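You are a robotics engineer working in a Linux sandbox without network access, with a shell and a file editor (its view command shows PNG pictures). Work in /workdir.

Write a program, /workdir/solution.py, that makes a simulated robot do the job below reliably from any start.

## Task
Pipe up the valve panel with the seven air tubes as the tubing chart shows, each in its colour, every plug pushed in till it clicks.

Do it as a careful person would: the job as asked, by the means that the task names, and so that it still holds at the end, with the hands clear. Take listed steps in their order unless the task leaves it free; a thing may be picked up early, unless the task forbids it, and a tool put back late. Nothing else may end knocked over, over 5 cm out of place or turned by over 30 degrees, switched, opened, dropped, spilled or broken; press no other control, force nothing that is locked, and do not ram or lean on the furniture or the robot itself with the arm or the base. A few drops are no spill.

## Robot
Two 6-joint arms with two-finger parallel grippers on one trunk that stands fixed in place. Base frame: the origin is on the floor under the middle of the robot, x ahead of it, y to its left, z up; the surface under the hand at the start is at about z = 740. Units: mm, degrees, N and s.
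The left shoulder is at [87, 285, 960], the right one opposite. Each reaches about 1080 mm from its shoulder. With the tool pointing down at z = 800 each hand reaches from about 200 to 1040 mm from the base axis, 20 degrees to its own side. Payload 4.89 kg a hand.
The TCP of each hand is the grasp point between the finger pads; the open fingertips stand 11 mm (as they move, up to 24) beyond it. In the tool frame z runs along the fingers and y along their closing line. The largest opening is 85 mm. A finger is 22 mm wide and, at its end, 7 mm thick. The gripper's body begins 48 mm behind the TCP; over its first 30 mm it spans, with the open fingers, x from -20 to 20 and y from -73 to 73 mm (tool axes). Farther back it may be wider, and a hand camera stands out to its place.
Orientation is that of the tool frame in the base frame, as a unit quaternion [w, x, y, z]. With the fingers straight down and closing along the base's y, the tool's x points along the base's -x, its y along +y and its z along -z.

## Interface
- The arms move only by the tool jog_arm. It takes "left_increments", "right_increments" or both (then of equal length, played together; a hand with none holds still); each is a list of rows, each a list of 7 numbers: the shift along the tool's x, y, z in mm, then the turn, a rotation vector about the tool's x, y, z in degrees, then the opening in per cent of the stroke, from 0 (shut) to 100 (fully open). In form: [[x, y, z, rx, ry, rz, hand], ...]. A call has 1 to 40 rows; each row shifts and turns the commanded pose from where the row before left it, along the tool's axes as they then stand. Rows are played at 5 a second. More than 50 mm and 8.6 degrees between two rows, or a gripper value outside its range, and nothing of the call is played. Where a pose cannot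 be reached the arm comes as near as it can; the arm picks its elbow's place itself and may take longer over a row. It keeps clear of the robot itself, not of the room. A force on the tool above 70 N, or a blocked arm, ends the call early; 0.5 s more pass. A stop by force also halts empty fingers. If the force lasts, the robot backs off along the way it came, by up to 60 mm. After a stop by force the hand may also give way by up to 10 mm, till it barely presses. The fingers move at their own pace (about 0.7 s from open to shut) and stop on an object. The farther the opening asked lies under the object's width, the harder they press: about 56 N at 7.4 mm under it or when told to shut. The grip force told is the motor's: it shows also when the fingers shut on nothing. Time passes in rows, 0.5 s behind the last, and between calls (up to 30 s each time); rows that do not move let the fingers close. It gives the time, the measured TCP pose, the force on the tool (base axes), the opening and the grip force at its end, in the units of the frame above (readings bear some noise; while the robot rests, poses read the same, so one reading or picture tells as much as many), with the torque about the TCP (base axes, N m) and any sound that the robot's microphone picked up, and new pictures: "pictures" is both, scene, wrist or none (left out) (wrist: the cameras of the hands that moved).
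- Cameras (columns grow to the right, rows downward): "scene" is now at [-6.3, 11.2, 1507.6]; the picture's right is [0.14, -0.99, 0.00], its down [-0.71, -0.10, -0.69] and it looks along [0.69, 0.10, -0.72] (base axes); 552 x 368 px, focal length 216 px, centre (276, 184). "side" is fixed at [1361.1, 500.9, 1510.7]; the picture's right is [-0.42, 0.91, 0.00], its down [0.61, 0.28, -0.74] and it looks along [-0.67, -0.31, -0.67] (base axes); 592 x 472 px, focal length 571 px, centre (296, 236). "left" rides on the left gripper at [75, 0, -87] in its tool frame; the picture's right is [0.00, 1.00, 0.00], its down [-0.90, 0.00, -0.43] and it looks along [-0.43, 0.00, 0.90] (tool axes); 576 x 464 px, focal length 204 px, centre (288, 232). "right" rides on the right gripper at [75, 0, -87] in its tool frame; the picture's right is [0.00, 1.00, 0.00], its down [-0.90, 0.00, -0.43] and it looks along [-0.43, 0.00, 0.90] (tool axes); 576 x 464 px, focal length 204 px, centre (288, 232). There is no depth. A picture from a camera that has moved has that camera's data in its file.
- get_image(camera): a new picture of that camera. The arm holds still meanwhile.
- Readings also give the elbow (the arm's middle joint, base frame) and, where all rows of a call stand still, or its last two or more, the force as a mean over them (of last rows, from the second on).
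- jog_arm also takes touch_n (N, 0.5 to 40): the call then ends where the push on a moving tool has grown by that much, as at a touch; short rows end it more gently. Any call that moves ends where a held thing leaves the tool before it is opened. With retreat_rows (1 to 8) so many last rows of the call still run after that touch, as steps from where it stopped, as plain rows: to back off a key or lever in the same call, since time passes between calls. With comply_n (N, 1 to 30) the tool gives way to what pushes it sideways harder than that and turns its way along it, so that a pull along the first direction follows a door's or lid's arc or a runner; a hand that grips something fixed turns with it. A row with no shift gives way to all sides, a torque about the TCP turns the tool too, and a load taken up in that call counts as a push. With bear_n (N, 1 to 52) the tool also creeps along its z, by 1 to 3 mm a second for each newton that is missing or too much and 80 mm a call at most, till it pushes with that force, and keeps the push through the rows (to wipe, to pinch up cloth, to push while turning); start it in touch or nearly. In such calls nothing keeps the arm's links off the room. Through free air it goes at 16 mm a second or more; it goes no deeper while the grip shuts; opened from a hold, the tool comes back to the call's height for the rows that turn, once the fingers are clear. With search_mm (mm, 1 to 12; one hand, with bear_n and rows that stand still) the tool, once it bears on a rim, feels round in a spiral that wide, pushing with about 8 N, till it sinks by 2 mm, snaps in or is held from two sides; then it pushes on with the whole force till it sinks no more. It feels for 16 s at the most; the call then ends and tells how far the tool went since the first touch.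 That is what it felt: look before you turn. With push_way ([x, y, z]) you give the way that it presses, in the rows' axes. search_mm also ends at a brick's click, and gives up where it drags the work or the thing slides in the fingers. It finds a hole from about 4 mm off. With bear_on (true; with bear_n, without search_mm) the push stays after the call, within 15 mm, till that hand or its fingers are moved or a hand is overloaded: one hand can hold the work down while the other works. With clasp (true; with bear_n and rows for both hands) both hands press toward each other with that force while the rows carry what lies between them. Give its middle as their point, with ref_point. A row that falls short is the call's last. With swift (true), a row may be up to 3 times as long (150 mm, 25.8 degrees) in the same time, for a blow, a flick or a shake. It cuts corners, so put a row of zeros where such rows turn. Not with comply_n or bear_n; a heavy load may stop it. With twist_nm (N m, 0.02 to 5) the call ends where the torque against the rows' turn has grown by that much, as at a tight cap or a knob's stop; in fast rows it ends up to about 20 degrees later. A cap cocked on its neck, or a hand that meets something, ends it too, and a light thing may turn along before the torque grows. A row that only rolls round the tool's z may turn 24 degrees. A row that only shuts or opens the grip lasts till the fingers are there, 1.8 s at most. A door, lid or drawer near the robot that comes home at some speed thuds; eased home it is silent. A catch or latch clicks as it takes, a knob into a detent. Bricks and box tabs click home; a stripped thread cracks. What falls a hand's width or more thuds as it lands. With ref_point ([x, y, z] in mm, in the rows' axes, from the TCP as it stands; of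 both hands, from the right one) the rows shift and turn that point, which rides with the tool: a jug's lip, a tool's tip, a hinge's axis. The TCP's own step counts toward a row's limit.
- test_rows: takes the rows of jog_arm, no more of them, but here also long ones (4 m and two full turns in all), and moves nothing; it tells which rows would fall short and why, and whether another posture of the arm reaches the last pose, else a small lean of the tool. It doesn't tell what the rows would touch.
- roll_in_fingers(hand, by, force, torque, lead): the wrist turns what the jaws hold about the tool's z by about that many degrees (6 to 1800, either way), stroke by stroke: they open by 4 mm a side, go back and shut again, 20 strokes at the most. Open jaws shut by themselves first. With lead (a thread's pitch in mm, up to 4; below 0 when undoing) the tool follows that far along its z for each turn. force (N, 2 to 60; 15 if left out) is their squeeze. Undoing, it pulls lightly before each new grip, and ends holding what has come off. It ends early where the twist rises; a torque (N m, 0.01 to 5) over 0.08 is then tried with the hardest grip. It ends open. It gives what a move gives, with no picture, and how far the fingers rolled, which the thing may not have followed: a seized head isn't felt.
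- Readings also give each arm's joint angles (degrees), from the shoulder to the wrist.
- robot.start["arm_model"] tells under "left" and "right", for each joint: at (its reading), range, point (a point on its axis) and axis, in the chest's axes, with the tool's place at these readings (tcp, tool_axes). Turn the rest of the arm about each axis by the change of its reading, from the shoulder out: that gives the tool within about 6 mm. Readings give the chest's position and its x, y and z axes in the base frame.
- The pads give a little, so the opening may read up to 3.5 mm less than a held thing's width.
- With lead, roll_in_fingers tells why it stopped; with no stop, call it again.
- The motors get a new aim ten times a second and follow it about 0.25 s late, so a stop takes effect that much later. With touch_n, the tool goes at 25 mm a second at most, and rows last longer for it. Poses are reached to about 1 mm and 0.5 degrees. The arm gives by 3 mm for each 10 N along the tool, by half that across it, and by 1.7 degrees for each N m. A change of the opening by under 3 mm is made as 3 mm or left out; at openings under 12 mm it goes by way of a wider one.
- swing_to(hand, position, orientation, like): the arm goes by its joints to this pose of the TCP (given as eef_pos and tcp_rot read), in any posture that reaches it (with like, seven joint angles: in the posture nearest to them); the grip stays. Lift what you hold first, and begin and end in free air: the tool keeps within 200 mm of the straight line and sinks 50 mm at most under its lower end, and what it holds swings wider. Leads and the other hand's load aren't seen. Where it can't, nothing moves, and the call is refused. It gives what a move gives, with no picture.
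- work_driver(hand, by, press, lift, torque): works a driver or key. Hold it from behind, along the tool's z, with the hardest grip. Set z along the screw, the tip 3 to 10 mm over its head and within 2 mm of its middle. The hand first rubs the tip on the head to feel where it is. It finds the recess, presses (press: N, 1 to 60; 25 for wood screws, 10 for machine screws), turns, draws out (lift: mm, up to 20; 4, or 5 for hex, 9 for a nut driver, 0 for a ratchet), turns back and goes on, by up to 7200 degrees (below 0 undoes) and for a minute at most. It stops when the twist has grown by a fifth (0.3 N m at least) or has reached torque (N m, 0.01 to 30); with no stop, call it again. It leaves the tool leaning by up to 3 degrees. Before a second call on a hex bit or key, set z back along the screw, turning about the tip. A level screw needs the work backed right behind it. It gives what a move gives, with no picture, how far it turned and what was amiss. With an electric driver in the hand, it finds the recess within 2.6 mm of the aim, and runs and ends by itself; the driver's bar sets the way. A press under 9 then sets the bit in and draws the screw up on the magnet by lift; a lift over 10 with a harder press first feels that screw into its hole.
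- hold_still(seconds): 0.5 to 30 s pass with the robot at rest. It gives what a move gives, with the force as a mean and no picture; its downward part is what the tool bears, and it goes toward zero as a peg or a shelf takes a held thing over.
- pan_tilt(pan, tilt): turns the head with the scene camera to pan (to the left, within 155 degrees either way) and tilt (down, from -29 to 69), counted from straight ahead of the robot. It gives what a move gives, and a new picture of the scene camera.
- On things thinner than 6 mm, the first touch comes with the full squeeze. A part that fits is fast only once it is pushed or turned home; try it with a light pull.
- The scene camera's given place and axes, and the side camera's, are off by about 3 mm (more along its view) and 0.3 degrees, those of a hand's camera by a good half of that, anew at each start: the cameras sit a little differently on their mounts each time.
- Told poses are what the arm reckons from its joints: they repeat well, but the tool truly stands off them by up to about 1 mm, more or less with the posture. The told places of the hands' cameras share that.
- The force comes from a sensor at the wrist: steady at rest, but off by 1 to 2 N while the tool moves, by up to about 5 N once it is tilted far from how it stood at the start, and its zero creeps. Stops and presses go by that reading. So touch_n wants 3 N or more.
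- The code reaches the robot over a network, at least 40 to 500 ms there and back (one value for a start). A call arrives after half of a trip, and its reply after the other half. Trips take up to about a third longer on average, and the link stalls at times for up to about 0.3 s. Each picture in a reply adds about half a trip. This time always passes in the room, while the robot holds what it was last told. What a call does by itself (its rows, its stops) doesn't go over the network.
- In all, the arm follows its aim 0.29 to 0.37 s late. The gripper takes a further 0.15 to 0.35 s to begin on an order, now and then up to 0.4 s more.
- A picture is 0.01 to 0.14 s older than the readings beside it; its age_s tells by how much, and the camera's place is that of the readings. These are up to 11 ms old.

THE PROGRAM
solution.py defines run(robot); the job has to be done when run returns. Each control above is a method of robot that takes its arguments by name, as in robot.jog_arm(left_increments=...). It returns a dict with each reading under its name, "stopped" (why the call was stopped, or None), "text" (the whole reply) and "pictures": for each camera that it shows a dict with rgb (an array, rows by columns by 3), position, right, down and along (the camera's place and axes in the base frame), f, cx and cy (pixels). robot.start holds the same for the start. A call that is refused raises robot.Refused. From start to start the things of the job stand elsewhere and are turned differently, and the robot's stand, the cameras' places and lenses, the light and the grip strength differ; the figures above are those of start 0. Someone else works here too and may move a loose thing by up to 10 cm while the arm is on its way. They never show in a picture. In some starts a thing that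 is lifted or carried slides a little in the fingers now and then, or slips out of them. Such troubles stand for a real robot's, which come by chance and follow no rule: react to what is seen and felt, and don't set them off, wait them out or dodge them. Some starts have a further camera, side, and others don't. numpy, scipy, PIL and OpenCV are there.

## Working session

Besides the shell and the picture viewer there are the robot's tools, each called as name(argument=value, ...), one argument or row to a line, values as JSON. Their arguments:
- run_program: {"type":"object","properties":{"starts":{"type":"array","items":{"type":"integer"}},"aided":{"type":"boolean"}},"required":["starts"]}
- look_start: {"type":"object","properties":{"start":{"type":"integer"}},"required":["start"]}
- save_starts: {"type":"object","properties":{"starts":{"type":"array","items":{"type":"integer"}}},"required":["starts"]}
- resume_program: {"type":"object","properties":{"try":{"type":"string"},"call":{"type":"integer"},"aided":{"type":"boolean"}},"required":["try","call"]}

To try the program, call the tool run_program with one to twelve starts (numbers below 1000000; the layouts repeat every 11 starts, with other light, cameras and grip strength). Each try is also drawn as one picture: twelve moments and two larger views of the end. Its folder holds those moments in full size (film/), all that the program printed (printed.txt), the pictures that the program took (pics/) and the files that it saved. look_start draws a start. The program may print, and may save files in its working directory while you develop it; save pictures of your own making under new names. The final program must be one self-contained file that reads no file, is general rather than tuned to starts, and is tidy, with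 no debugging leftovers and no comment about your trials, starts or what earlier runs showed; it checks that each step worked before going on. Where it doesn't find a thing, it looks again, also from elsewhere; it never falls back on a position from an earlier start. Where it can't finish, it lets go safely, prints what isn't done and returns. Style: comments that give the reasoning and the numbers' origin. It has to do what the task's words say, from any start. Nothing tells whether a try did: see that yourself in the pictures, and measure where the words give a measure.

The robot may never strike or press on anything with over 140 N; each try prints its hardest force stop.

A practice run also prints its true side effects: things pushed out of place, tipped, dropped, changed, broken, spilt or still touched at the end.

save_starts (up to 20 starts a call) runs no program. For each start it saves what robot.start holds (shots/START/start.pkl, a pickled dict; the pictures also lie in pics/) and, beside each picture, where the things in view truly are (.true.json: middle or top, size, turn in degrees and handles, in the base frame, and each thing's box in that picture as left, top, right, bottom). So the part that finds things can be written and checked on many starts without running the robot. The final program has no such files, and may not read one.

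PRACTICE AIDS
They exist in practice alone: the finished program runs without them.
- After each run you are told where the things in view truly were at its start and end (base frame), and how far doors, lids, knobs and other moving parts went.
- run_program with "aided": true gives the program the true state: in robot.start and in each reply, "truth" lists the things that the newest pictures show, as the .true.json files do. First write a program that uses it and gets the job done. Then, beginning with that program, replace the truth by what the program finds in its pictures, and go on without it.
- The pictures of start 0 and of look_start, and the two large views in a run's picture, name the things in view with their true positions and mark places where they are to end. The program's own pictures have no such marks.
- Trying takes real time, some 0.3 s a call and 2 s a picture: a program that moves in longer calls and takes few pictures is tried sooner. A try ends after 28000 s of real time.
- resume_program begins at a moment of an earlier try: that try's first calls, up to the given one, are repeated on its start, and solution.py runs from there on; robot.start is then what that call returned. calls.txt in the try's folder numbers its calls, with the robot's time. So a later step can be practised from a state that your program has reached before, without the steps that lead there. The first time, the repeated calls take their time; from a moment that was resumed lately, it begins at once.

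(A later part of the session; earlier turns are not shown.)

View /workdir/v/a.png

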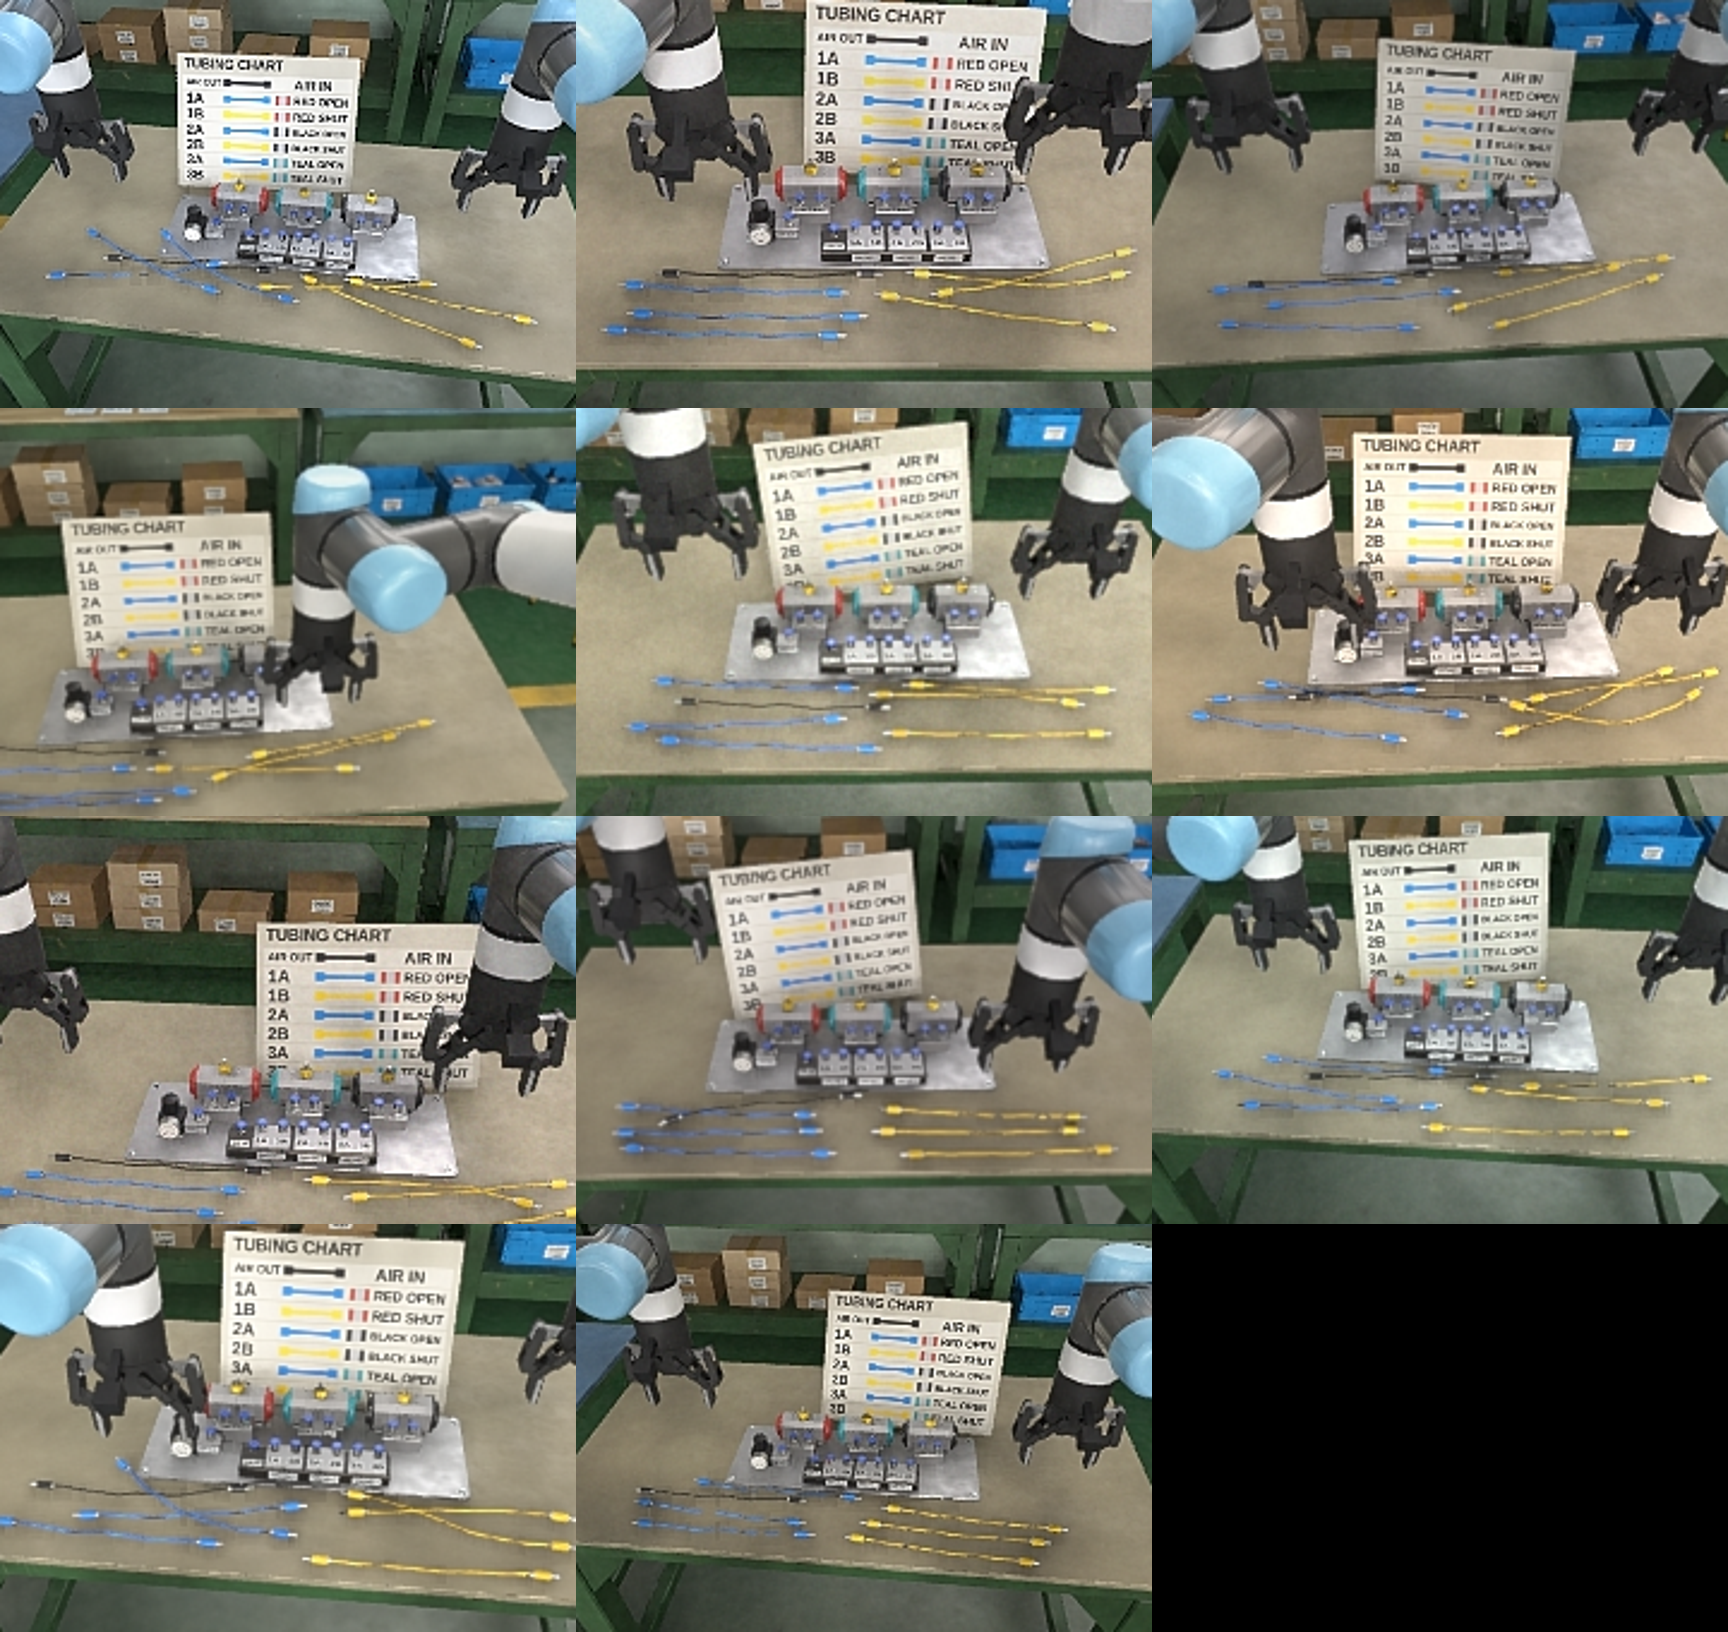

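View /workdir/v/b.png

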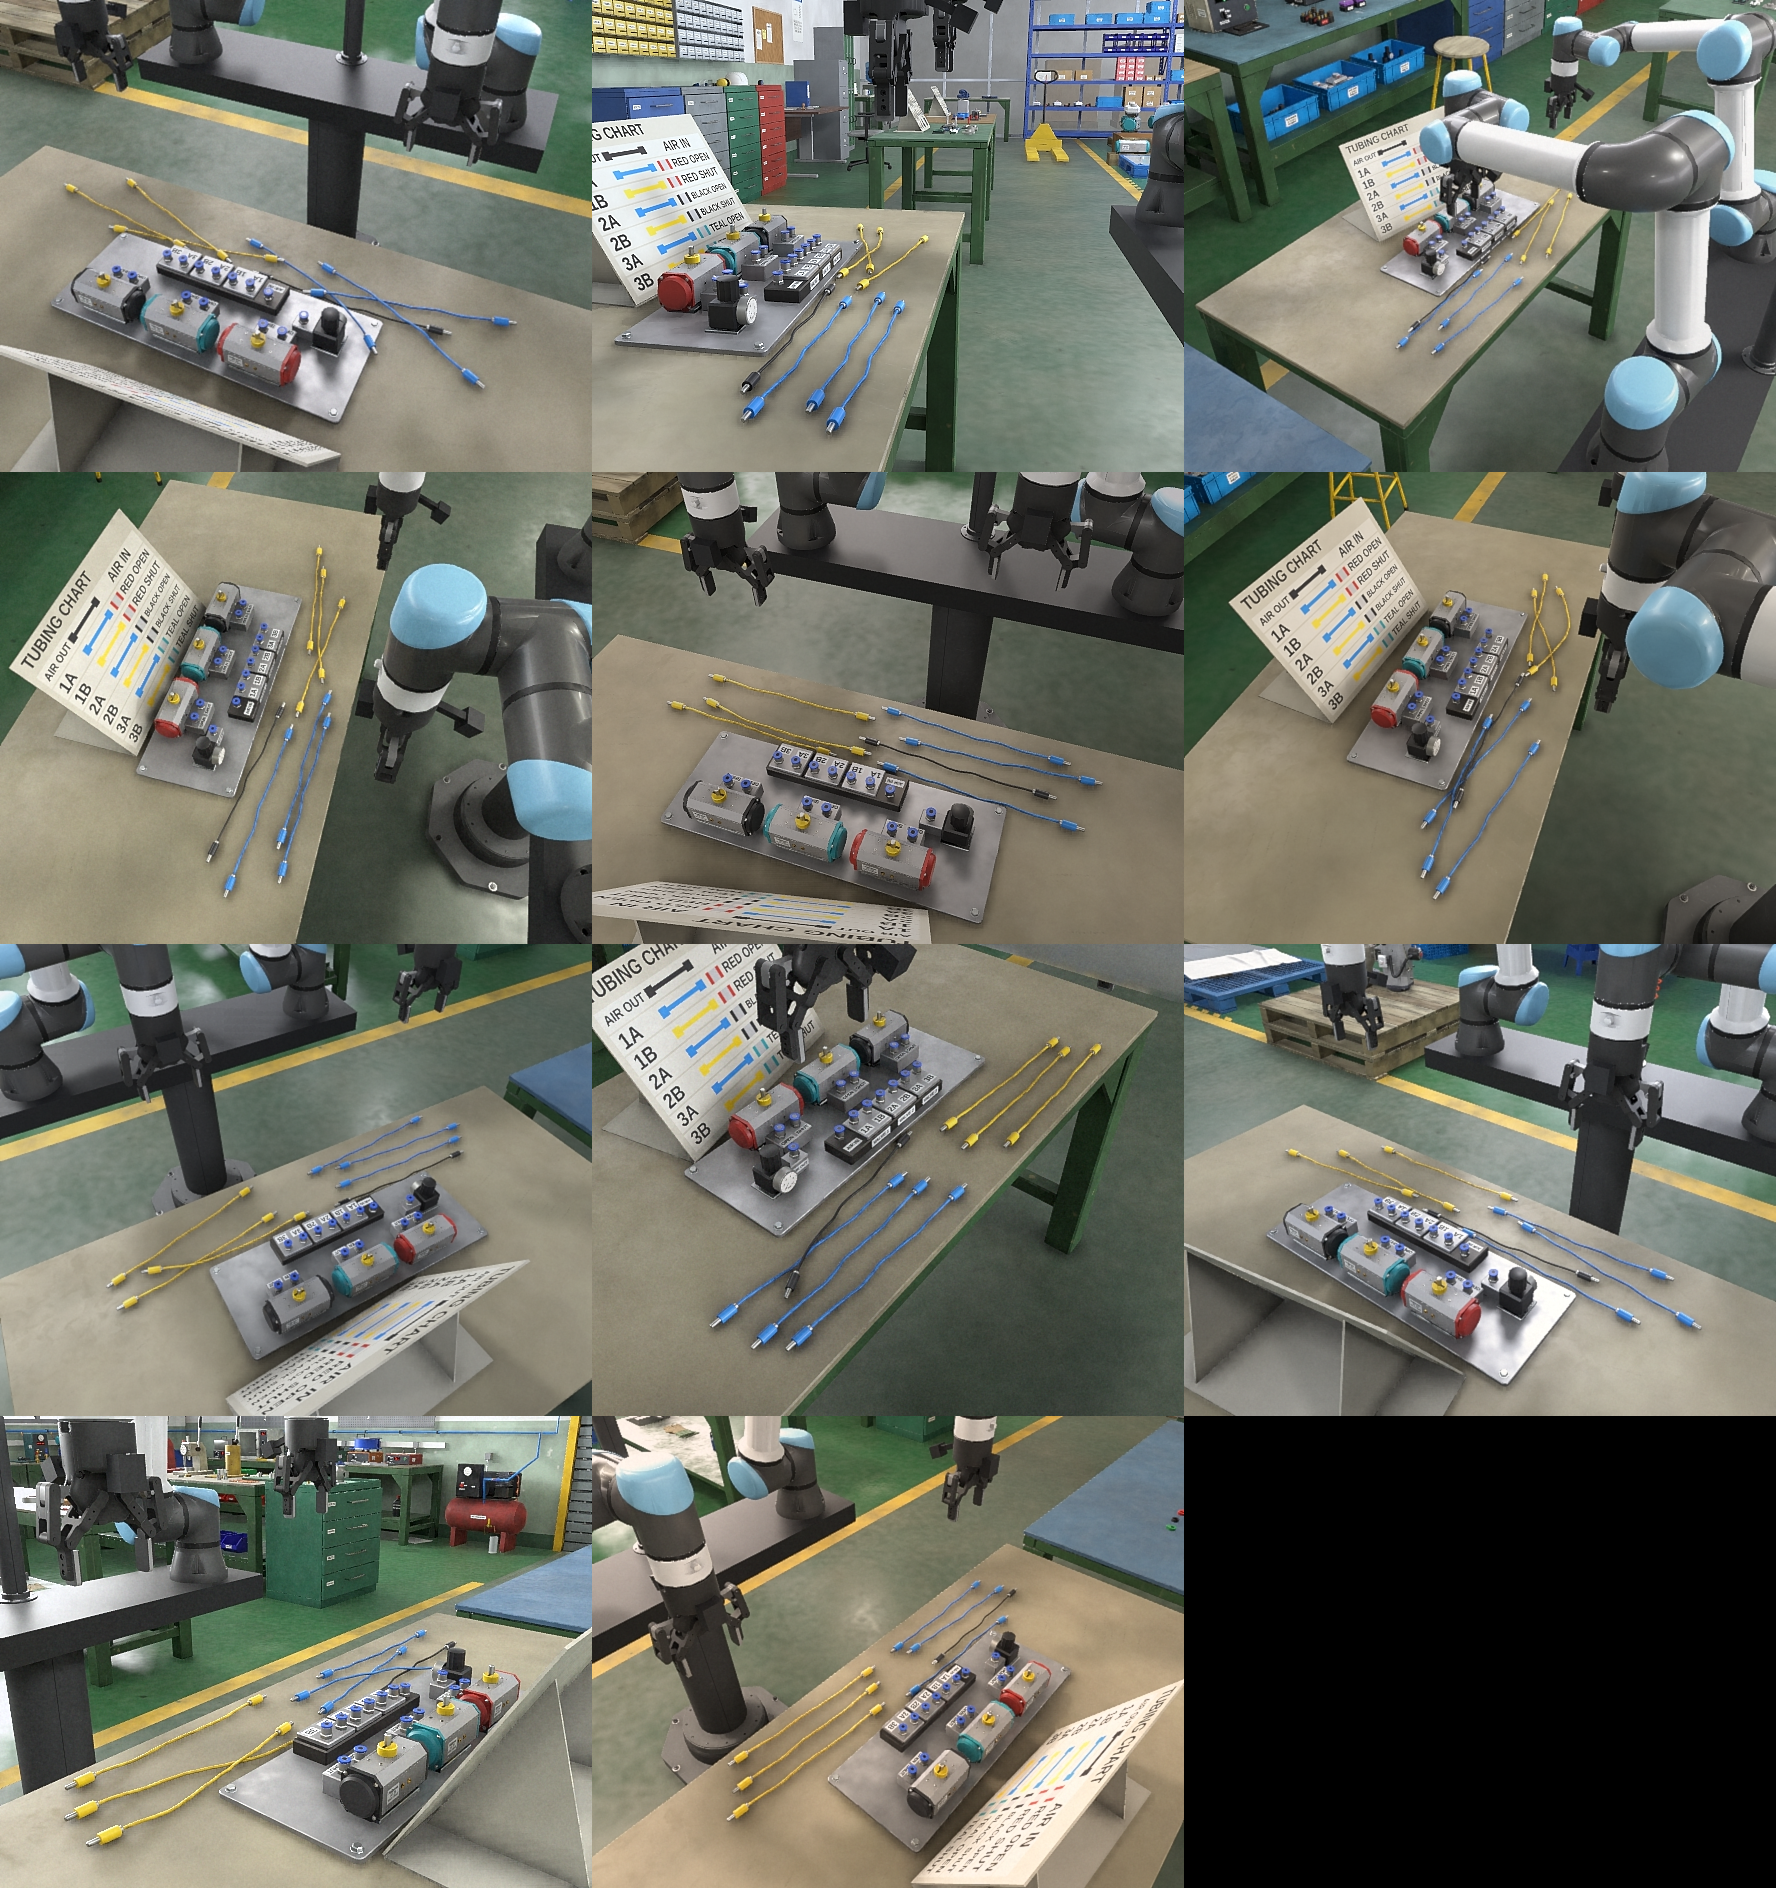

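View /workdir/v/c.png

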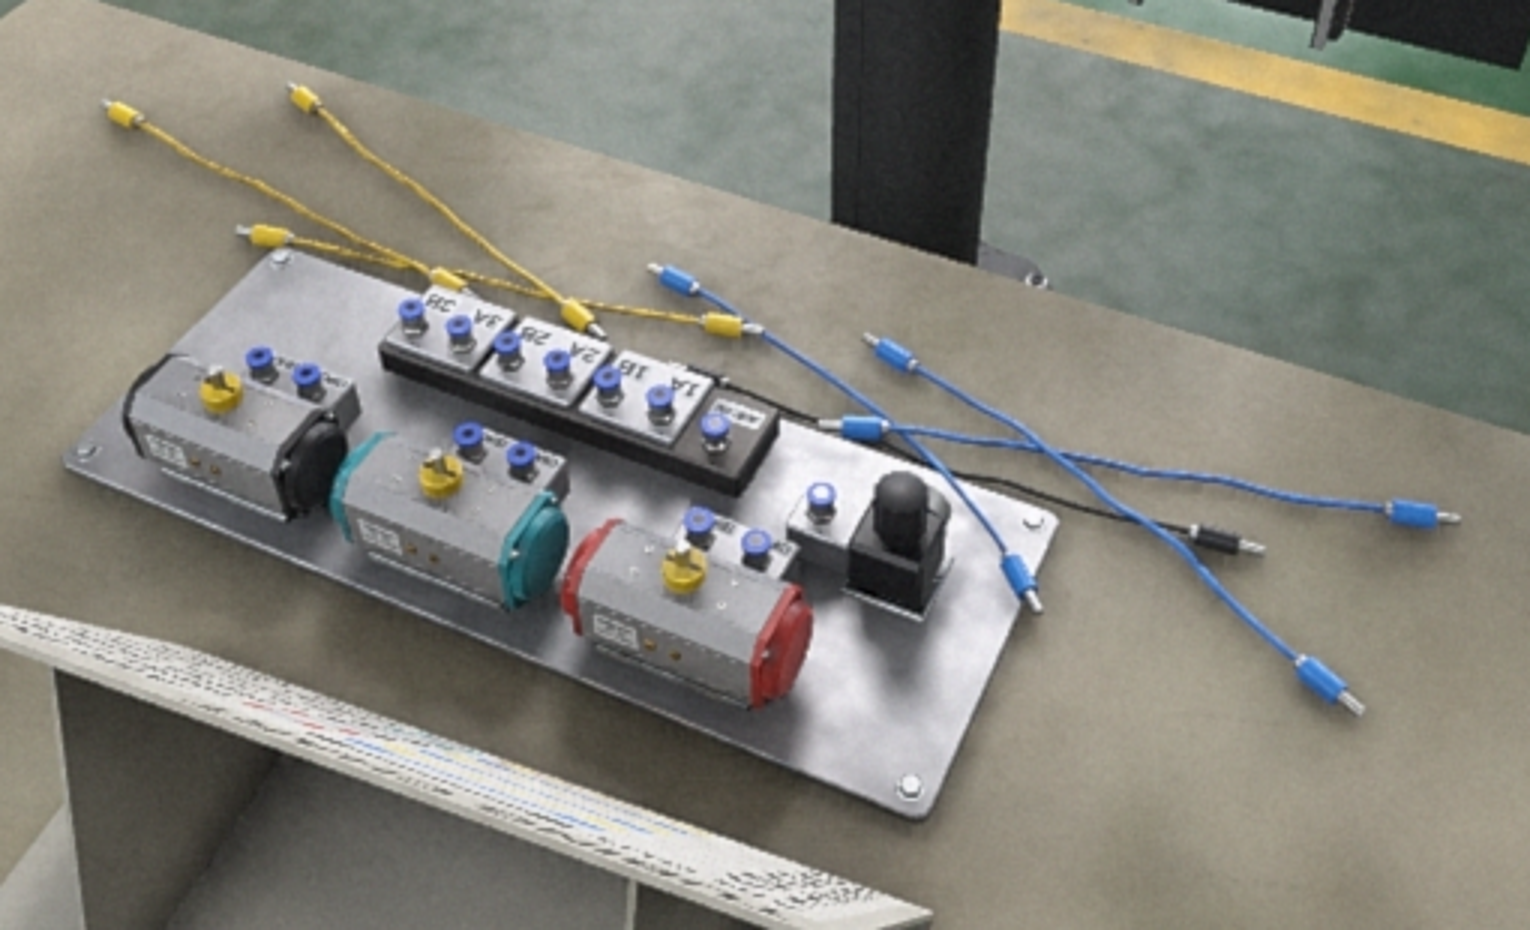

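```bash
cd /workdir; cat > dev.py <<'E'
import json, pickle, numpy as np, cv2
from PIL import Image
np.set_printoptions(precision=1, suppress=True, linewidth=160)
def loadcam(base):
    c=json.load(open(base+'.json'))
    c={k:(np.array(v) if isinstance(v,list) else v) for k,v in c.items()}
    c['rgb']=np.array(Image.open(base+'.png').convert('RGB'))
    return c
def ray(c,u,v):
    d=c['along']+c['right']*(u-c['cx'])/c['f']+c['down']*(v-c['cy'])/c['f']
    return d/np.linalg.norm(d)
def onz(c,u,v,z):
    d=ray(c,u,v); return c['position']+d*(z-c['position'][2])/d[2]
def proj(c,P):
    d=np.asarray(P,float)-c['position']; z=d@c['along']
    return np.stack([c['cx']+c['f']*(d@c['right'])/z, c['cy']+c['f']*(d@c['down'])/z],-1)
def tri(obs):
    A=np.zeros((3,3));b=np.zeros(3)
    for c,u,v in obs:
        d=ray(c,u,v);M=np.eye(3)-np.outer(d,d);A+=M;b+=M@c['position']
    return np.linalg.solve(A,b)
E
python3 -c "
from dev import *
s=loadcam('shots/0/pics/000_side')
for n,(u,v),z in [('3B',(411,310),790),('airin',(714,425),790),('airout',(821,493),790),('ropen',(756,540),800),('bshut',(260,358),800),('c1',(62,465),748),('c2',(925,818),748),('c3',(1060,515),748),('c4',(280,245),748)]:
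    print(n,onz(s,30+u/3,150+v/3,z))
sc=loadcam('shots/0/pics/000_scene')
print(tri([(s,341,459),(sc,160+177/2.4,70+54/2.4)]))
for i in range(11):
    st=pickle.load(open(f'shots/{i}/start.pkl','rb'))
    print(i,st['left_eef_pos'],st['right_eef_pos'],st['chest position'],st['head pan, tilt'],[ (k,p['f'],p['rgb'].shape) for k,p in st['pictures'].items()])
    T={}
    for c in ['scene','left','right','side']:
        for t in json.load(open(f'shots/{i}/pics/000_{c}.true.json'))['things']:
            T[(t['name'],tuple(t['centre']))]=t
    print('   ',[(k[0][:2],k[1]) for k in T if 'plug' in k[0]], set(k[0] for k in T))
"
```

```text
3B [783.2 -24.  790. ]
airin [789.7 184.7 790. ]
airout [809.5 259.8 790. ]
ropen [860.3 245.4 800. ]
bshut [861.4 -73.3 800. ]
c1 [ 944.  -165.3  748. ]
c2 [942.3 375.5 748. ]
c3 [735.2 375.6 748. ]
c4 [ 734.  -169.5  748. ]
[1123.1  418.  1007.4]
0 [622.5, 394.0, 1033.9] [639.5, -228.2, 1023.1] [0.1, 0.1, 960.0] [7.9, 46.0] [('scene', 215.5, (368, 552, 3)), ('right', 204.5, (464, 576, 3)), ('left', 204.5, (464, 576, 3)), ('side', 570.8, (472, 592, 3))]
    [('bl', (713.0, 467.0, 746.0)), ('bl', (724.0, 133.0, 746.0)), ('bl', (785.0, 539.0, 746.0)), ('bl', (654.0, 233.0, 746.0)), ('ye', (676.0, 138.0, 747.0)), ('ye', (731.0, -192.0, 746.0)), ('bl', (647.0, 563.0, 746.0)), ('bl', (726.0, 239.0, 750.0)), ('ye', (720.0, -42.0, 746.0)), ('ye', (665.0, -372.0, 746.0))] {'yellow tube plug', 'black air tube', 'black tube plug', 'blue air tube', 'yellow air tube', 'blue tube plug'}
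1 [536.2, 162.6, 1041.0] [513.4, -224.0, 1097.9] [0.0, -0.0, 959.9] [0.1, 48.4] [('scene', 262.4, (368, 552, 3)), ('right', 204.5, (464, 576, 3)), ('left', 204.5, (464, 576, 3)), ('side', 624.0, (472, 592, 3))]
    [('bl', (673.0, 304.0, 746.0)), ('bl', (673.0, -30.0, 746.0)), ('bl', (648.0, 358.0, 746.0)), ('bl', (632.0, 24.0, 746.0)), ('ye', (631.0, -139.0, 746.0)), ('ye', (723.0, -460.0, 746.0)), ('bl', (590.0, 331.0, 746.0)), ('bl', (584.0, -3.0, 746.0)), ('ye', (626.0, -50.0, 746.0)), ('ye', (564.0, -378.0, 746.0))] {'yellow tube plug', 'black air tube', 'black tube plug', 'blue air tube', 'yellow air tube', 'blue tube plug'}
2 [588.8, 191.6, 1080.8] [661.1, -415.7, 1029.9] [-0.0, -0.2, 959.8] [-3.4, 48.1] [('scene', 216.0, (368, 552, 3)), ('right', 204.5, (464, 576, 3)), ('left', 204.5, (464, 576, 3)), ('side', 648.4, (472, 592, 3))]
    [('bl', (668.0, 304.0, 746.0)), ('bl', (671.0, -30.0, 746.0)), ('bl', (612.0, 257.0, 746.0)), ('bl', (624.0, -77.0, 746.0)), ('ye', (666.0, -181.0, 746.0)), ('ye', (683.0, -514.0, 746.0)), ('bl', (657.0, 367.0, 746.0)), ('bl', (656.0, 33.0, 746.0)), ('ye', (584.0, -84.0, 746.0)), ('ye', (666.0, -407.0, 746.0))] {'yellow tube plug', 'black air tube', 'black tube plug', 'blue air tube', 'yellow air tube', 'blue tube plug'}
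3 [481.4, 347.6, 1062.9] [550.1, -107.2, 1003.0] [0.0, -0.1, 960.2] [-4.9, 41.4] [('scene', 237.6, (368, 552, 3)), ('right', 204.5, (464, 576, 3)), ('left', 204.5, (464, 576, 3)), ('side', 492.1, (472, 592, 3))]
    [('bl', (740.0, 485.0, 746.0)), ('bl', (699.0, 154.0, 746.0)), ('bl', (689.0, 536.0, 746.0)), ('bl', (667.0, 202.0, 746.0)), ('ye', (678.0, -25.0, 746.0)), ('ye', (734.0, -354.0, 746.0)), ('bl', (622.0, 429.0, 746.0)), ('bl', (607.0, 96.0, 746.0)), ('ye', (661.0, 145.0, 746.0)), ('ye', (635.0, -188.0, 746.0))] {'yellow tube plug', 'black air tube', 'black tube plug', 'blue air tube', 'yellow air tube', 'blue tube plug'}
4 [533.7, 170.4, 1102.8] [599.2, -284.8, 1014.7] [-0.1, -0.1, 960.0] [-0.5, 47.8] [('scene', 239.4, (368, 552, 3)), ('right', 204.5, (464, 576, 3)), ('left', 204.5, (464, 576, 3)), ('side', 562.4, (472, 592, 3))]
    [('bl', (639.0, 283.0, 746.0)), ('bl', (620.0, -50.0, 746.0)), ('bl', (687.0, 335.0, 746.0)), ('bl', (665.0, 2.0, 746.0)), ('ye', (672.0, -113.0, 746.0)), ('ye', (655.0, -446.0, 746.0)), ('bl', (584.0, 356.0, 746.0)), ('bl', (597.0, 22.0, 746.0)), ('ye', (649.0, -53.0, 746.0)), ('ye', (625.0, -385.0, 746.0))] {'yellow tube plug', 'black air tube', 'black tube plug', 'blue air tube', 'yellow air tube', 'blue tube plug'}
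5 [550.4, 104.5, 1048.7] [599.0, -305.9, 1010.5] [-0.2, 0.1, 959.9] [-2.7, 44.1] [('scene', 263.0, (368, 552, 3)), ('right', 204.5, (464, 576, 3)), ('left', 204.5, (464, 576, 3)), ('side', 517.5, (472, 592, 3))]
    [('bl', (757.0, 185.0, 746.0)), ('bl', (738.0, -148.0, 746.0)), ('bl', (759.0, 323.0, 746.0)), ('bl', (765.0, -10.0, 746.0)), ('ye', (723.0, -177.0, 746.0)), ('ye', (735.0, -491.0, 746.0)), ('bl', (792.0, 241.0, 746.0)), ('bl', (705.0, -81.0, 746.0)), ('ye', (734.0, -211.0, 746.0)), ('ye', (785.0, -540.0, 746.0))] {'yellow tube plug', 'black air tube', 'black tube plug', 'blue air tube', 'yellow air tube', 'blue tube plug'}
6 [642.7, 350.6, 1074.6] [617.8, -177.6, 1060.2] [-0.0, 0.1, 959.9] [4.3, 38.0] [('scene', 277.7, (368, 552, 3)), ('right', 204.5, (464, 576, 3)), ('left', 204.5, (464, 576, 3)), ('side', 471.3, (472, 592, 3))]
    [('bl', (780.0, 431.0, 746.0)), ('bl', (773.0, 97.0, 746.0)), ('bl', (738.0, 464.0, 746.0)), ('bl', (728.0, 130.0, 746.0)), ('ye', (728.0, -57.0, 746.0)), ('ye', (781.0, -387.0, 746.0)), ('bl', (698.0, 494.0, 746.0)), ('bl', (678.0, 161.0, 746.0)), ('ye', (759.0, 5.0, 746.0)), ('ye', (733.0, -324.0, 746.0))] {'yellow tube plug', 'black air tube', 'black tube plug', 'blue air tube', 'yellow air tube', 'blue tube plug'}
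7 [641.7, 241.5, 1102.5] [517.0, -217.4, 1019.3] [-0.3, 0.0, 960.0] [-0.5, 45.8] [('scene', 234.7, (368, 552, 3)), ('right', 204.5, (464, 576, 3)), ('left', 204.5, (464, 576, 3)), ('side', 648.4, (472, 592, 3))]
    [('bl', (664.0, 325.0, 747.0)), ('bl', (721.0, -2.0, 746.0)), ('bl', (699.0, 411.0, 746.0)), ('bl', (674.0, 78.0, 746.0)), ('ye', (685.0, -72.0, 746.0)), ('ye', (664.0, -405.0, 746.0)), ('bl', (637.0, 401.0, 746.0)), ('bl', (638.0, 67.0, 746.0)), ('ye', (634.0, -57.0, 746.0)), ('ye', (632.0, -391.0, 746.0))] {'yellow tube plug', 'black air tube', 'black tube plug', 'blue air tube', 'yellow air tube', 'blue tube plug'}
8 [665.9, 252.3, 1017.1] [628.0, -311.4, 1020.2] [0.0, 0.0, 960.0] [3.5, 47.9] [('scene', 227.2, (368, 552, 3)), ('right', 204.5, (464, 576, 3)), ('left', 204.5, (464, 576, 3)), ('side', 542.7, (472, 592, 3))]
    [('bl', (689.0, 271.0, 746.0)), ('bl', (712.0, -62.0, 746.0)), ('bl', (730.0, 363.0, 746.0)), ('bl', (719.0, 29.0, 746.0)), ('ye', (677.0, -37.0, 746.0)), ('ye', (664.0, -370.0, 746.0)), ('bl', (683.0, 443.0, 746.0)), ('bl', (638.0, 112.0, 746.0)), ('ye', (689.0, -135.0, 746.0)), ('ye', (731.0, -466.0, 746.0))] {'yellow tube plug', 'black air tube', 'black tube plug', 'blue air tube', 'yellow air tube', 'blue tube plug'}
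9 [571.8, 217.0, 1028.5] [696.5, -284.1, 1019.9] [-0.1, 0.2, 960.0] [5.8, 45.1] [('scene', 279.0, (368, 552, 3)), ('right', 204.5, (464, 576, 3)), ('left', 204.5, (464, 576, 3)), ('side', 640.2, (472, 592, 3))]
    [('bl', (750.0, 476.0, 746.0)), ('bl', (774.0, 144.0, 746.0)), ('bl', (814.0, 358.0, 746.0)), ('bl', (680.0, 65.0, 746.0)), ('ye', (736.0, -35.0, 746.0)), ('ye', (757.0, -366.0, 746.0)), ('bl', (690.0, 384.0, 746.0)), ('bl', (741.0, 54.0, 746.0)), ('ye', (778.0, -34.0, 746.0)), ('ye', (696.0, -355.0, 746.0))] {'yellow tube plug', 'black air tube', 'black tube plug', 'blue air tube', 'yellow air tube', 'blue tube plug'}
10 [681.8, 364.1, 1031.9] [623.4, -235.1, 1003.2] [-0.1, 0.2, 960.0] [6.2, 44.3] [('scene', 215.0, (368, 552, 3)), ('right', 204.5, (464, 576, 3)), ('left', 204.5, (464, 576, 3)), ('side', 503.1, (472, 592, 3))]
    [('bl', (746.0, 539.0, 746.0)), ('bl', (750.0, 205.0, 746.0)), ('bl', (786.0, 426.0, 746.0)), ('bl', (769.0, 93.0, 746.0)), ('ye', (745.0, 11.0, 746.0)), ('ye', (719.0, -322.0, 746.0)), ('bl', (712.0, 528.0, 746.0)), ('bl', (687.0, 195.0, 746.0)), ('ye', (698.0, 50.0, 746.0)), ('ye', (681.0, -284.0, 746.0))] {'yellow tube plug', 'black air tube', 'black tube plug', 'blue air tube', 'yellow air tube', 'blue tube plug'}
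```

```bash
cd /workdir; mkdir -p exp; cat > exp/lib.py <<'E'
import numpy as np, cv2, pickle, time, os
from scipy.spatial.transform import Rotation as Rot
np.set_printoptions(precision=2, suppress=True, linewidth=160)
def unit(v):
    v=np.asarray(v,float); return v/np.linalg.norm(v)
def q2R(q): return Rot.from_quat([q[1],q[2],q[3],q[0]]).as_matrix()
def R2q(R):
    x,y,z,w=Rot.from_matrix(R).as_quat(); return [float(w),float(x),float(y),float(z)]
def frame(z,x):
    z=unit(z); x=np.asarray(x,float); x=unit(x-z*(x@z)); return np.stack([x,np.cross(z,x),z],1)
def rv(axis,deg): return Rot.from_rotvec(unit(axis)*np.radians(deg)).as_matrix()
DOWN=frame([0,0,-1],[-1,0,0])
class Bot:
    def __init__(s,robot):
        s.r=robot; s.last=robot.start; s.grip={h:min(100,robot.start[h+'_finger_gap']/0.85) for h in('left','right')}; s.log=[]
    def pose(s,h): return np.array(s.last[h+'_eef_pos']), q2R(s.last[h+'_tcp_rot'])
    def rows(s,h,way,grip=None,step=40,turn=7):
        p,R=s.pose(h); rows=[]
        g=s.grip[h] if grip is None else grip; s.grip[h]=g
        for p1,R1 in way:
            p1=np.asarray(p1,float)
            w=Rot.from_matrix(R.T@R1).as_rotvec()
            n=int(max(1,np.ceil(np.linalg.norm(p1-p)/step),np.ceil(np.degrees(np.linalg.norm(w))/turn)))
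            d=(p1-p)/n
            for i in range(n):
                rows.append([*map(float,R.T@d),*map(float,np.degrees(w/n)),float(g)])
                R=R@Rot.from_rotvec(w/n).as_matrix()
            p=p1
        return rows
    def jog(s,h,rows,**k):
        while rows:
            kk=dict(k)
            if len(rows)>40: kk.pop('pictures',None)
            s.last=s.r.jog_arm(**{h+'_increments':rows[:40]},**kk); rows=rows[40:]
            s.log.append(s.last)
            if s.last['stopped']: break
        return s.last
    def go(s,h,p,R,grip=None,step=40,turn=7,tag='',**k):
        o=s.jog(h,s.rows(h,[(p,R)],grip,step,turn),**k)
        p1,R1=s.pose(h)
        print(tag,h,'t',o['time'],'at',p1,'err',p1-p,np.degrees(Rot.from_matrix(R1@R.T).as_rotvec()),'F',o[h+'_contact_force'],'gap',o[h+'_finger_gap'],'J',o[h+'_joint angles'],'stop',o['stopped'])
        return o
    def pic(s,c):
        o=s.r.get_image(camera=c); s.log.append(o); return o['pictures'][c]
    def save(s):
        pickle.dump(s.log,open('log.pkl','wb'))
E
cat > exp/e1.py <<'E'
def run(robot):
    print(os.getcwd(), os.listdir('.'), os.path.exists('/workdir/dev.py'))
    b=Bot(robot)
    # camera straight down: tool leaned back by 25 deg
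    Rd=rv([0,1,0],25)@DOWN
    o=b.go('right',[640,-400,1050],DOWN)
    print(o['text'])
    for y in (260,100,-50):
        o=b.go('left',[780,y,900],DOWN,pictures='wrist')
    for y in (-50,100,260):
        o=b.go('left',[860,y,870],DOWN,pictures='wrist')
    o=b.go('left',[860,260,920],DOWN)
    o=b.go('left',[800,200,920],Rd,pictures='wrist')
    o=b.go('left',[800,50,920],Rd,pictures='wrist')
    R=rv([0,1,0],-45)@DOWN
    for y in (0,120,240):
        o=b.go('left',[800,y,880],R,pictures='wrist')
    o=b.go('left',[800,240,880],R,grip=15,pictures='both')
    o=b.go('left',[800,240,880],R,grip=15,pictures='wrist')
    print(o['text'])
    b.pic('side')
    b.save()
E
cat exp/lib.py exp/e1.py > solution.py
```

```text
(no output)
```

run_program(
  starts=[0],
  aided=true,
)

```text
start 0: the program ran to its end; ended at 27 s after 16 calls; force stops 0; side effects: none; picture: runs/002_start0/film.png
truly, at the start (base frame, mm): black air tube middle [722.0, 300.0, 743.0]; black tube plug middle [713.0, 467.0, 746.0], turned 160.0 degrees; black tube plug middle [724.0, 133.0, 746.0], turned -57.0 degrees; blue air tube middle [711.0, 389.0, 746.0]; blue tube plug middle [785.0, 539.0, 746.0], turned 154.0 degrees; blue tube plug middle [654.0, 233.0, 746.0], turned -16.0 degrees; yellow air tube middle [703.0, -27.0, 743.0]; yellow tube plug middle [676.0, 138.0, 747.0], turned -175.0 degrees; yellow tube plug middle [731.0, -192.0, 746.0], turned 10.0 degrees; blue air tube middle [681.0, 399.0, 744.0]; blue tube plug middle [647.0, 563.0, 746.0], turned 3.0 degrees; blue tube plug middle [726.0, 239.0, 750.0], turned -57.0 degrees; yellow air tube middle [692.0, -207.0, 743.0]; yellow tube plug middle [720.0, -42.0, 746.0], turned -101.0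 degrees; yellow tube plug middle [665.0, -372.0, 746.0], turned -162.0 degrees; blue air tube middle [707.0, 235.0, 747.0]
truly, at the end (base frame, mm): black air tube middle [722.0, 300.0, 743.0]; black tube plug middle [713.0, 467.0, 746.0], turned 160.0 degrees; black tube plug middle [724.0, 133.0, 746.0], turned -57.0 degrees; blue air tube middle [711.0, 389.0, 746.0]; blue tube plug middle [785.0, 539.0, 746.0], turned 154.0 degrees; blue tube plug middle [654.0, 233.0, 746.0], turned -16.0 degrees; yellow air tube middle [703.0, -27.0, 743.0]; yellow tube plug middle [676.0, 138.0, 747.0], turned -175.0 degrees; yellow tube plug middle [731.0, -192.0, 746.0], turned 10.0 degrees; blue air tube middle [681.0, 399.0, 744.0]; blue tube plug middle [647.0, 563.0, 746.0], turned 3.0 degrees; blue tube plug middle [726.0, 239.0, 750.0], turned -57.0 degrees; yellow air tube middle [692.0, -207.0, 743.0]; yellow tube plug middle [720.0, -42.0, 746.0], turned -101.0 degrees; yellow tube plug middle [665.0, -372.0, 746.0], turned -162.0 degrees; blue air tube middle [707.0, 235.0, 747.0]
4.8] [-0.23 -0.11 -0.11] F [-0.3, 0.0, 0.2] gap 85.3 J [22.5, 78.3, 0.0, 1.4, 79.8, 89.8, 22.4] stop None
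 left t 12.3 at [860.1  98.7 870.8] err [ 0.1 -1.3  0.8] [ 0.23  0.   -0.11] F [-0.4, -0.2, -0.2] gap 85.3 J [13.0, 59.3, 0.0, 40.1, 99.4, 90.1, 12.9] stop None
 left t 14.0 at [859.3 260.3 869.7] err [-0.7  0.3 -0.3] [-0.11 -0.11 -0.11] F [-0.5, 0.0, -0.1] gap 85.3 J [1.8, 50.8, 0.0, 56.5, 107.5, 89.9, 1.7] stop None
 left t 15.9 at [860.7 260.9 919.3] err [ 0.7  0.9 -0.7] [ 0.   -0.11 -0.11] F [-1.0, -0.1, -0.1] gap 85.3 J [1.8, 49.0, 0.0, 52.5, 101.5, 90.0, 1.7] stop None
 left t 17.7 at [800.7 199.8 921. ] err [ 0.7 -0.2  1. ] [-0.04 -0.04  0.36] F [-0.1, 0.1, 0.1] gap 85.3 J [5.7, 63.1, 0.0, 22.4, 60.7, 87.4, 5.5] stop None
 left t 18.8 at [799.4 136.1 919.1] err [-0.6 86.1 -0.9] [ 0.07 -0.18  0.34] F [-1.1, 0.0, 0.0] gap 85.3 J [9.9, 73.8, 0.0, 1.2, 50.4, 85.7, 9.3] stop None
 left t 21.5 at [799.1  -0.6 881.5] err [-0.9 -0.6  1.5] [-0.15  0.44  0.06] F [-0.7, 1.2, -0.7] gap 85.3 J [25.5, 48.9, 0.0, 81.3, 171.9, 107.5, 18.9] stop None
 left t 23.0 at [800.7 121.6 879.8] err [ 0.7  1.6 -0.2] [-0.21 -0.39 -0.09] F [0.3, 0.7, -0.1] gap 85.3 J [15.6, 43.3, 0.0, 94.3, 182.0, 100.8, 11.1] stop None
 left t 24.5 at [799.9 240.  881. ] err [-0.1  0.   1. ] [ 0.19 -0.03 -0.17] F [-0.1, 1.0, -0.1] gap 85.3 J [4.6, 39.2, 0.0, 102.7, 186.8, 93.3, 3.0] stop None
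 left t 26.1 at [800.1 239.8 879.4] err [ 0.1 -0.2 -0.6] [-0.11 -0.03 -0.04] F [0.3, 0.0, -0.3] gap 12.4 J [4.6, 39.3, 0.0, 102.7, 187.0, 93.2, 3.3] stop None
 left t 27.0 at [800.1 239.8 879.4] err [ 0.1 -0.2 -0.6] [-0.11 -0.03 -0.04] F [0.2, -0.1, -0.4] gap 12.4 J [4.6, 39.3, 0.0, 102.7, 187.0, 93.2, 3.3] stop None
time: 27.0
left_eef_pos: [800.1, 239.8, 879.4]
left_tcp_rot: [0.383, 0.0, 0.924, -0.001]
left_contact_force: [0.2, -0.1, -0.4]
left_ft_torque: [0.02, 0.01, -0.02]
left_finger_gap: 12.4
left_gripper_force: 0.1
left_joint angles: [4.6, 39.3, 0.0, 102.7, 187.0, 93.2, 3.3]
left_elbow: [327.9, 391.0, 1289.0]
right_eef_pos: [639.6, -399.4, 1049.9]
right_tcp_rot: [0.001, 0.0, 1.0, 0.001]
right_contact_force: [0.0, -0.4, 0.0]
right_ft_torque: [0.05, 0.01, -0.01]
right_finger_gap: 85.3
right_gripper_force: 0.1
right_joint angles: [-11.4, 11.0, 0.0, 91.5, 102.6, 89.9, -11.4]
right_elbow: [141.0, -429.1, 1377.1]
left joints allow a turn about the tool's z of: [170.0, -170.0]
chest position: [0.1, 0.1, 960.0]
chest axes: [[1.0, 0.0, 0.0], [0.0, 1.0, 0.0], [0.0, 0.0, 1.0]]
head pan, tilt: [7.9, 46.0]
```

```bash
cd /workdir; ls -R runs | head -80; head -50 runs/002_start0/printed.txt; cat runs/002_start0/calls.txt
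```

```text
runs:
002_start0

runs/002_start0:
calls.txt
film
film.png
log.pkl
pics
printed.txt
solution.py

runs/002_start0/film:
00_0s.png
01_6s.png
02_6s.png
03_12s.png
04_12s.png
05_18s.png
06_18s.png
07_23s.png
08_23s.png
09_26s.png
10_26s.png
11_27s.png

runs/002_start0/pics:
000_left.json
000_left.png
000_right.json
000_right.png
000_scene.json
000_scene.png
000_side.json
000_side.png
002_left.json
002_left.png
003_left.json
003_left.png
005_left.json
005_left.png
006_left.json
006_left.png
007_left.json
007_left.png
009_left.json
009_left.png
011_left.json
011_left.png
013_left.json
013_left.png
014_left.json
014_left.png
015_left.json
015_left.png
017_left.json
017_left.png
018_left.json
018_left.png
018_scene.json
018_scene.png
019_left.json
019_left.png
020_side.json
020_side.png
/workdir/runs/002_start0 ['.link', 'solution.py', 'printed.txt', 'pics'] True
 right t 1.7 at [ 639.5 -399.9 1050.2] err [-0.5  0.1  0.2] [ 0.23 -0.11  0.  ] F [-0.3, -0.3, -0.4] gap 85.3 J [-11.5, 11.0, 0.0, 91.5, 102.5, 89.7, -11.5] stop None
time: 1.7
left_eef_pos: [622.5, 394.0, 1033.8]
left_tcp_rot: [0.0, 0.001, 1.0, -0.001]
left_contact_force: [0.4, 0.3, -0.1]
left_ft_torque: [-0.04, 0.06, -0.01]
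left_finger_gap: 85.3
left_gripper_force: 0.0
left_joint angles: [-11.2, 9.3, 0.0, 96.0, 105.3, 89.9, -11.3]
left_elbow: [129.0, 425.9, 1379.0]
right_eef_pos: [639.5, -399.9, 1050.2]
right_tcp_rot: [0.001, 0.0, 1.0, 0.002]
right_contact_force: [-0.3, -0.3, -0.4]
right_ft_torque: [0.04, -0.03, 0.0]
right_finger_gap: 85.3
right_gripper_force: 0.2
right_joint angles: [-11.5, 11.0, 0.0, 91.5, 102.5, 89.7, -11.5]
right_elbow: [141.0, -429.1, 1377.1]
right joints allow a turn about the tool's z of: [180.0, -160.0]
chest position: [0.1, 0.2, 960.0]
chest axes: [[1.0, -0.0001, 0.0], [0.0001, 1.0, -0.0001], [0.0, 0.0001, 1.0]]
head pan, tilt: [7.9, 46.0]
 left t 4.6 at [780.3 261.2 899.9] err [ 0.3  1.2 -0.1] [-0.11  0.   -0.11] F [0.0, -0.2, 0.0] gap 85.3 J [1.9, 38.3, 0.0, 74.4, 112.8, 89.9, 1.9] stop None
 left t 6.3 at [780.4 100.4 900.1] err [0.4 0.4 0.1] [0.23 0.   0.34] F [-0.4, -0.3, 0.0] gap 85.3 J [14.2, 45.4, 0.0, 61.8, 107.1, 90.2, 14.5] stop None
 left t 7.8 at [779.2 -50.6 900.1] err [-0.8 -0.6  0.1] [ 0.    0.   -0.11] F [-1.2, -0.3, -0.3] gap 85.3 J [24.2, 57.8, 0.0, 38.7, 96.4, 90.0, 24.2] stop None
 left t 9.9 at [842.7 -49.2 874.8] err [-17.3   0.8   4.8] [-0.23 -0.11 -0.11] F [-0.3, 0.0, 0.2] gap 85.3 J [22.5, 78.3, 0.0, 1.4, 79.8, 89.8, 22.4] stop None
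 left t 12.3 at [860.1  98.7 870.8] err [ 0.1 -1.3  0.8] [ 0.23  0.   -0.11] F [-0.4, -0.2, -0.2] gap 85.3 J [13.0, 59.3, 0.0, 40.1, 99.4, 90.1, 12.9] stop None
 left t 14.0 at [859.3 260.3 869.7] err [-0.7  0.3 -0.3] [-0.11 -0.11 -0.11] F [-0.5, 0.0, -0.1] gap 85.3 J [1.8, 50.8, 0.0, 56.5, 107.5, 89.9, 1.7] stop None
 left t 15.9 at [860.7 260.9 919.3] err [ 0.7  0.9 -0.7] [ 0.   -0.11 -0.11] F [-1.0, -0.1, -0.1] gap 85.3 J [1.8, 49.0, 0.0, 52.5, 101.5, 90.0, 1.7] stop None
 left t 17.7 at [800.7 199.8 921. ] err [ 0.7 -0.2  1. ] [-0.04 -0.04  0.36] F [-0.1, 0.1, 0.1] gap 85.3 J [5.7, 63.1, 0.0, 22.4, 60.7, 87.4, 5.5] stop None
 left t 18.8 at [799.4 136.1 919.1] err [-0.6 86.1 -0.9] [ 0.07 -0.18  0.34] F [-1.1, 0.0, 0.0] gap 85.3 J [9.9, 73.8, 0.0, 1.2, 50.4, 85.7, 9.3] stop None
 left t 21.5 at [799.1  -0.6 881.5] err [-0.9 -0.6  1.5] [-0.15  0.44  0.06] F [-0.7, 1.2, -0.7] gap 85.3 J [25.5, 48.9, 0.0, 81.3, 171.9, 107.5, 18.9] stop None
 left t 23.0 at [800.7 121.6 879.8] err [ 0.7  1.6 -0.2] [-0.21 -0.39 -0.09] F [0.3, 0.7, -0.1] gap 85.3 J [15.6, 43.3, 0.0, 94.3, 182.0, 100.8, 11.1] stop None
 left t 24.5 at [799.9 240.  881. ] err [-0.1  0.   1. ] [ 0.19 -0.03 -0.17] F [-0.1, 1.0, -0.1] gap 85.3 J [4.6, 39.2, 0.0, 102.7, 186.8, 93.3, 3.0] stop None
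 left t 26.1 at [800.1 239.8 879.4] err [ 0.1 -0.2 -0.6] [-0.11 -0.03 -0.04] F [0.3, 0.0, -0.3] gap 12.4 J [4.6, 39.3, 0.0, 102.7, 187.0, 93.2, 3.3] stop None
 left t 27.0 at [800.1 239.8 879.4] err [ 0.1 -0.2 -0.6] [-0.11 -0.03 -0.04] F [0.2, -0.1, -0.4] gap 12.4 J [4.6, 39.3, 0.0, 102.7, 187.0, 93.2, 3.3] stop None
time: 27.0
left_eef_pos: [800.1, 239.8, 879.4]
left_tcp_rot: [0.383, 0.0, 0.924, -0.001]
left_contact_force: [0.2, -0.1, -0.4]
left_ft_torque: [0.02, 0.01, -0.02]
left_finger_gap: 12.4
left_gripper_force: 0.1
left_joint angles: [4.6, 39.3, 0.0, 102.7, 187.0, 93.2, 3.3]
left_elbow: [327.9, 391.0, 1289.0]
right_eef_pos: [639.6, -399.4, 1049.9]
right_tcp_rot: [0.001, 0.0, 1.0, 0.001]
right_contact_force: [0.0, -0.4, 0.0]
right_ft_torque: [0.05, 0.01, -0.01]
1 1.7 s jog_arm
2 4.6 s jog_arm
3 6.3 s jog_arm
4 7.8 s jog_arm
5 9.9 s jog_arm
6 12.3 s jog_arm
7 14.0 s jog_arm
8 15.9 s jog_arm
9 17.7 s jog_arm
10 18.8 s jog_arm
11 21.5 s jog_arm
12 23.0 s jog_arm
13 24.5 s jog_arm
14 26.1 s jog_arm
15 27.0 s jog_arm
16 27.1 s get_image
```

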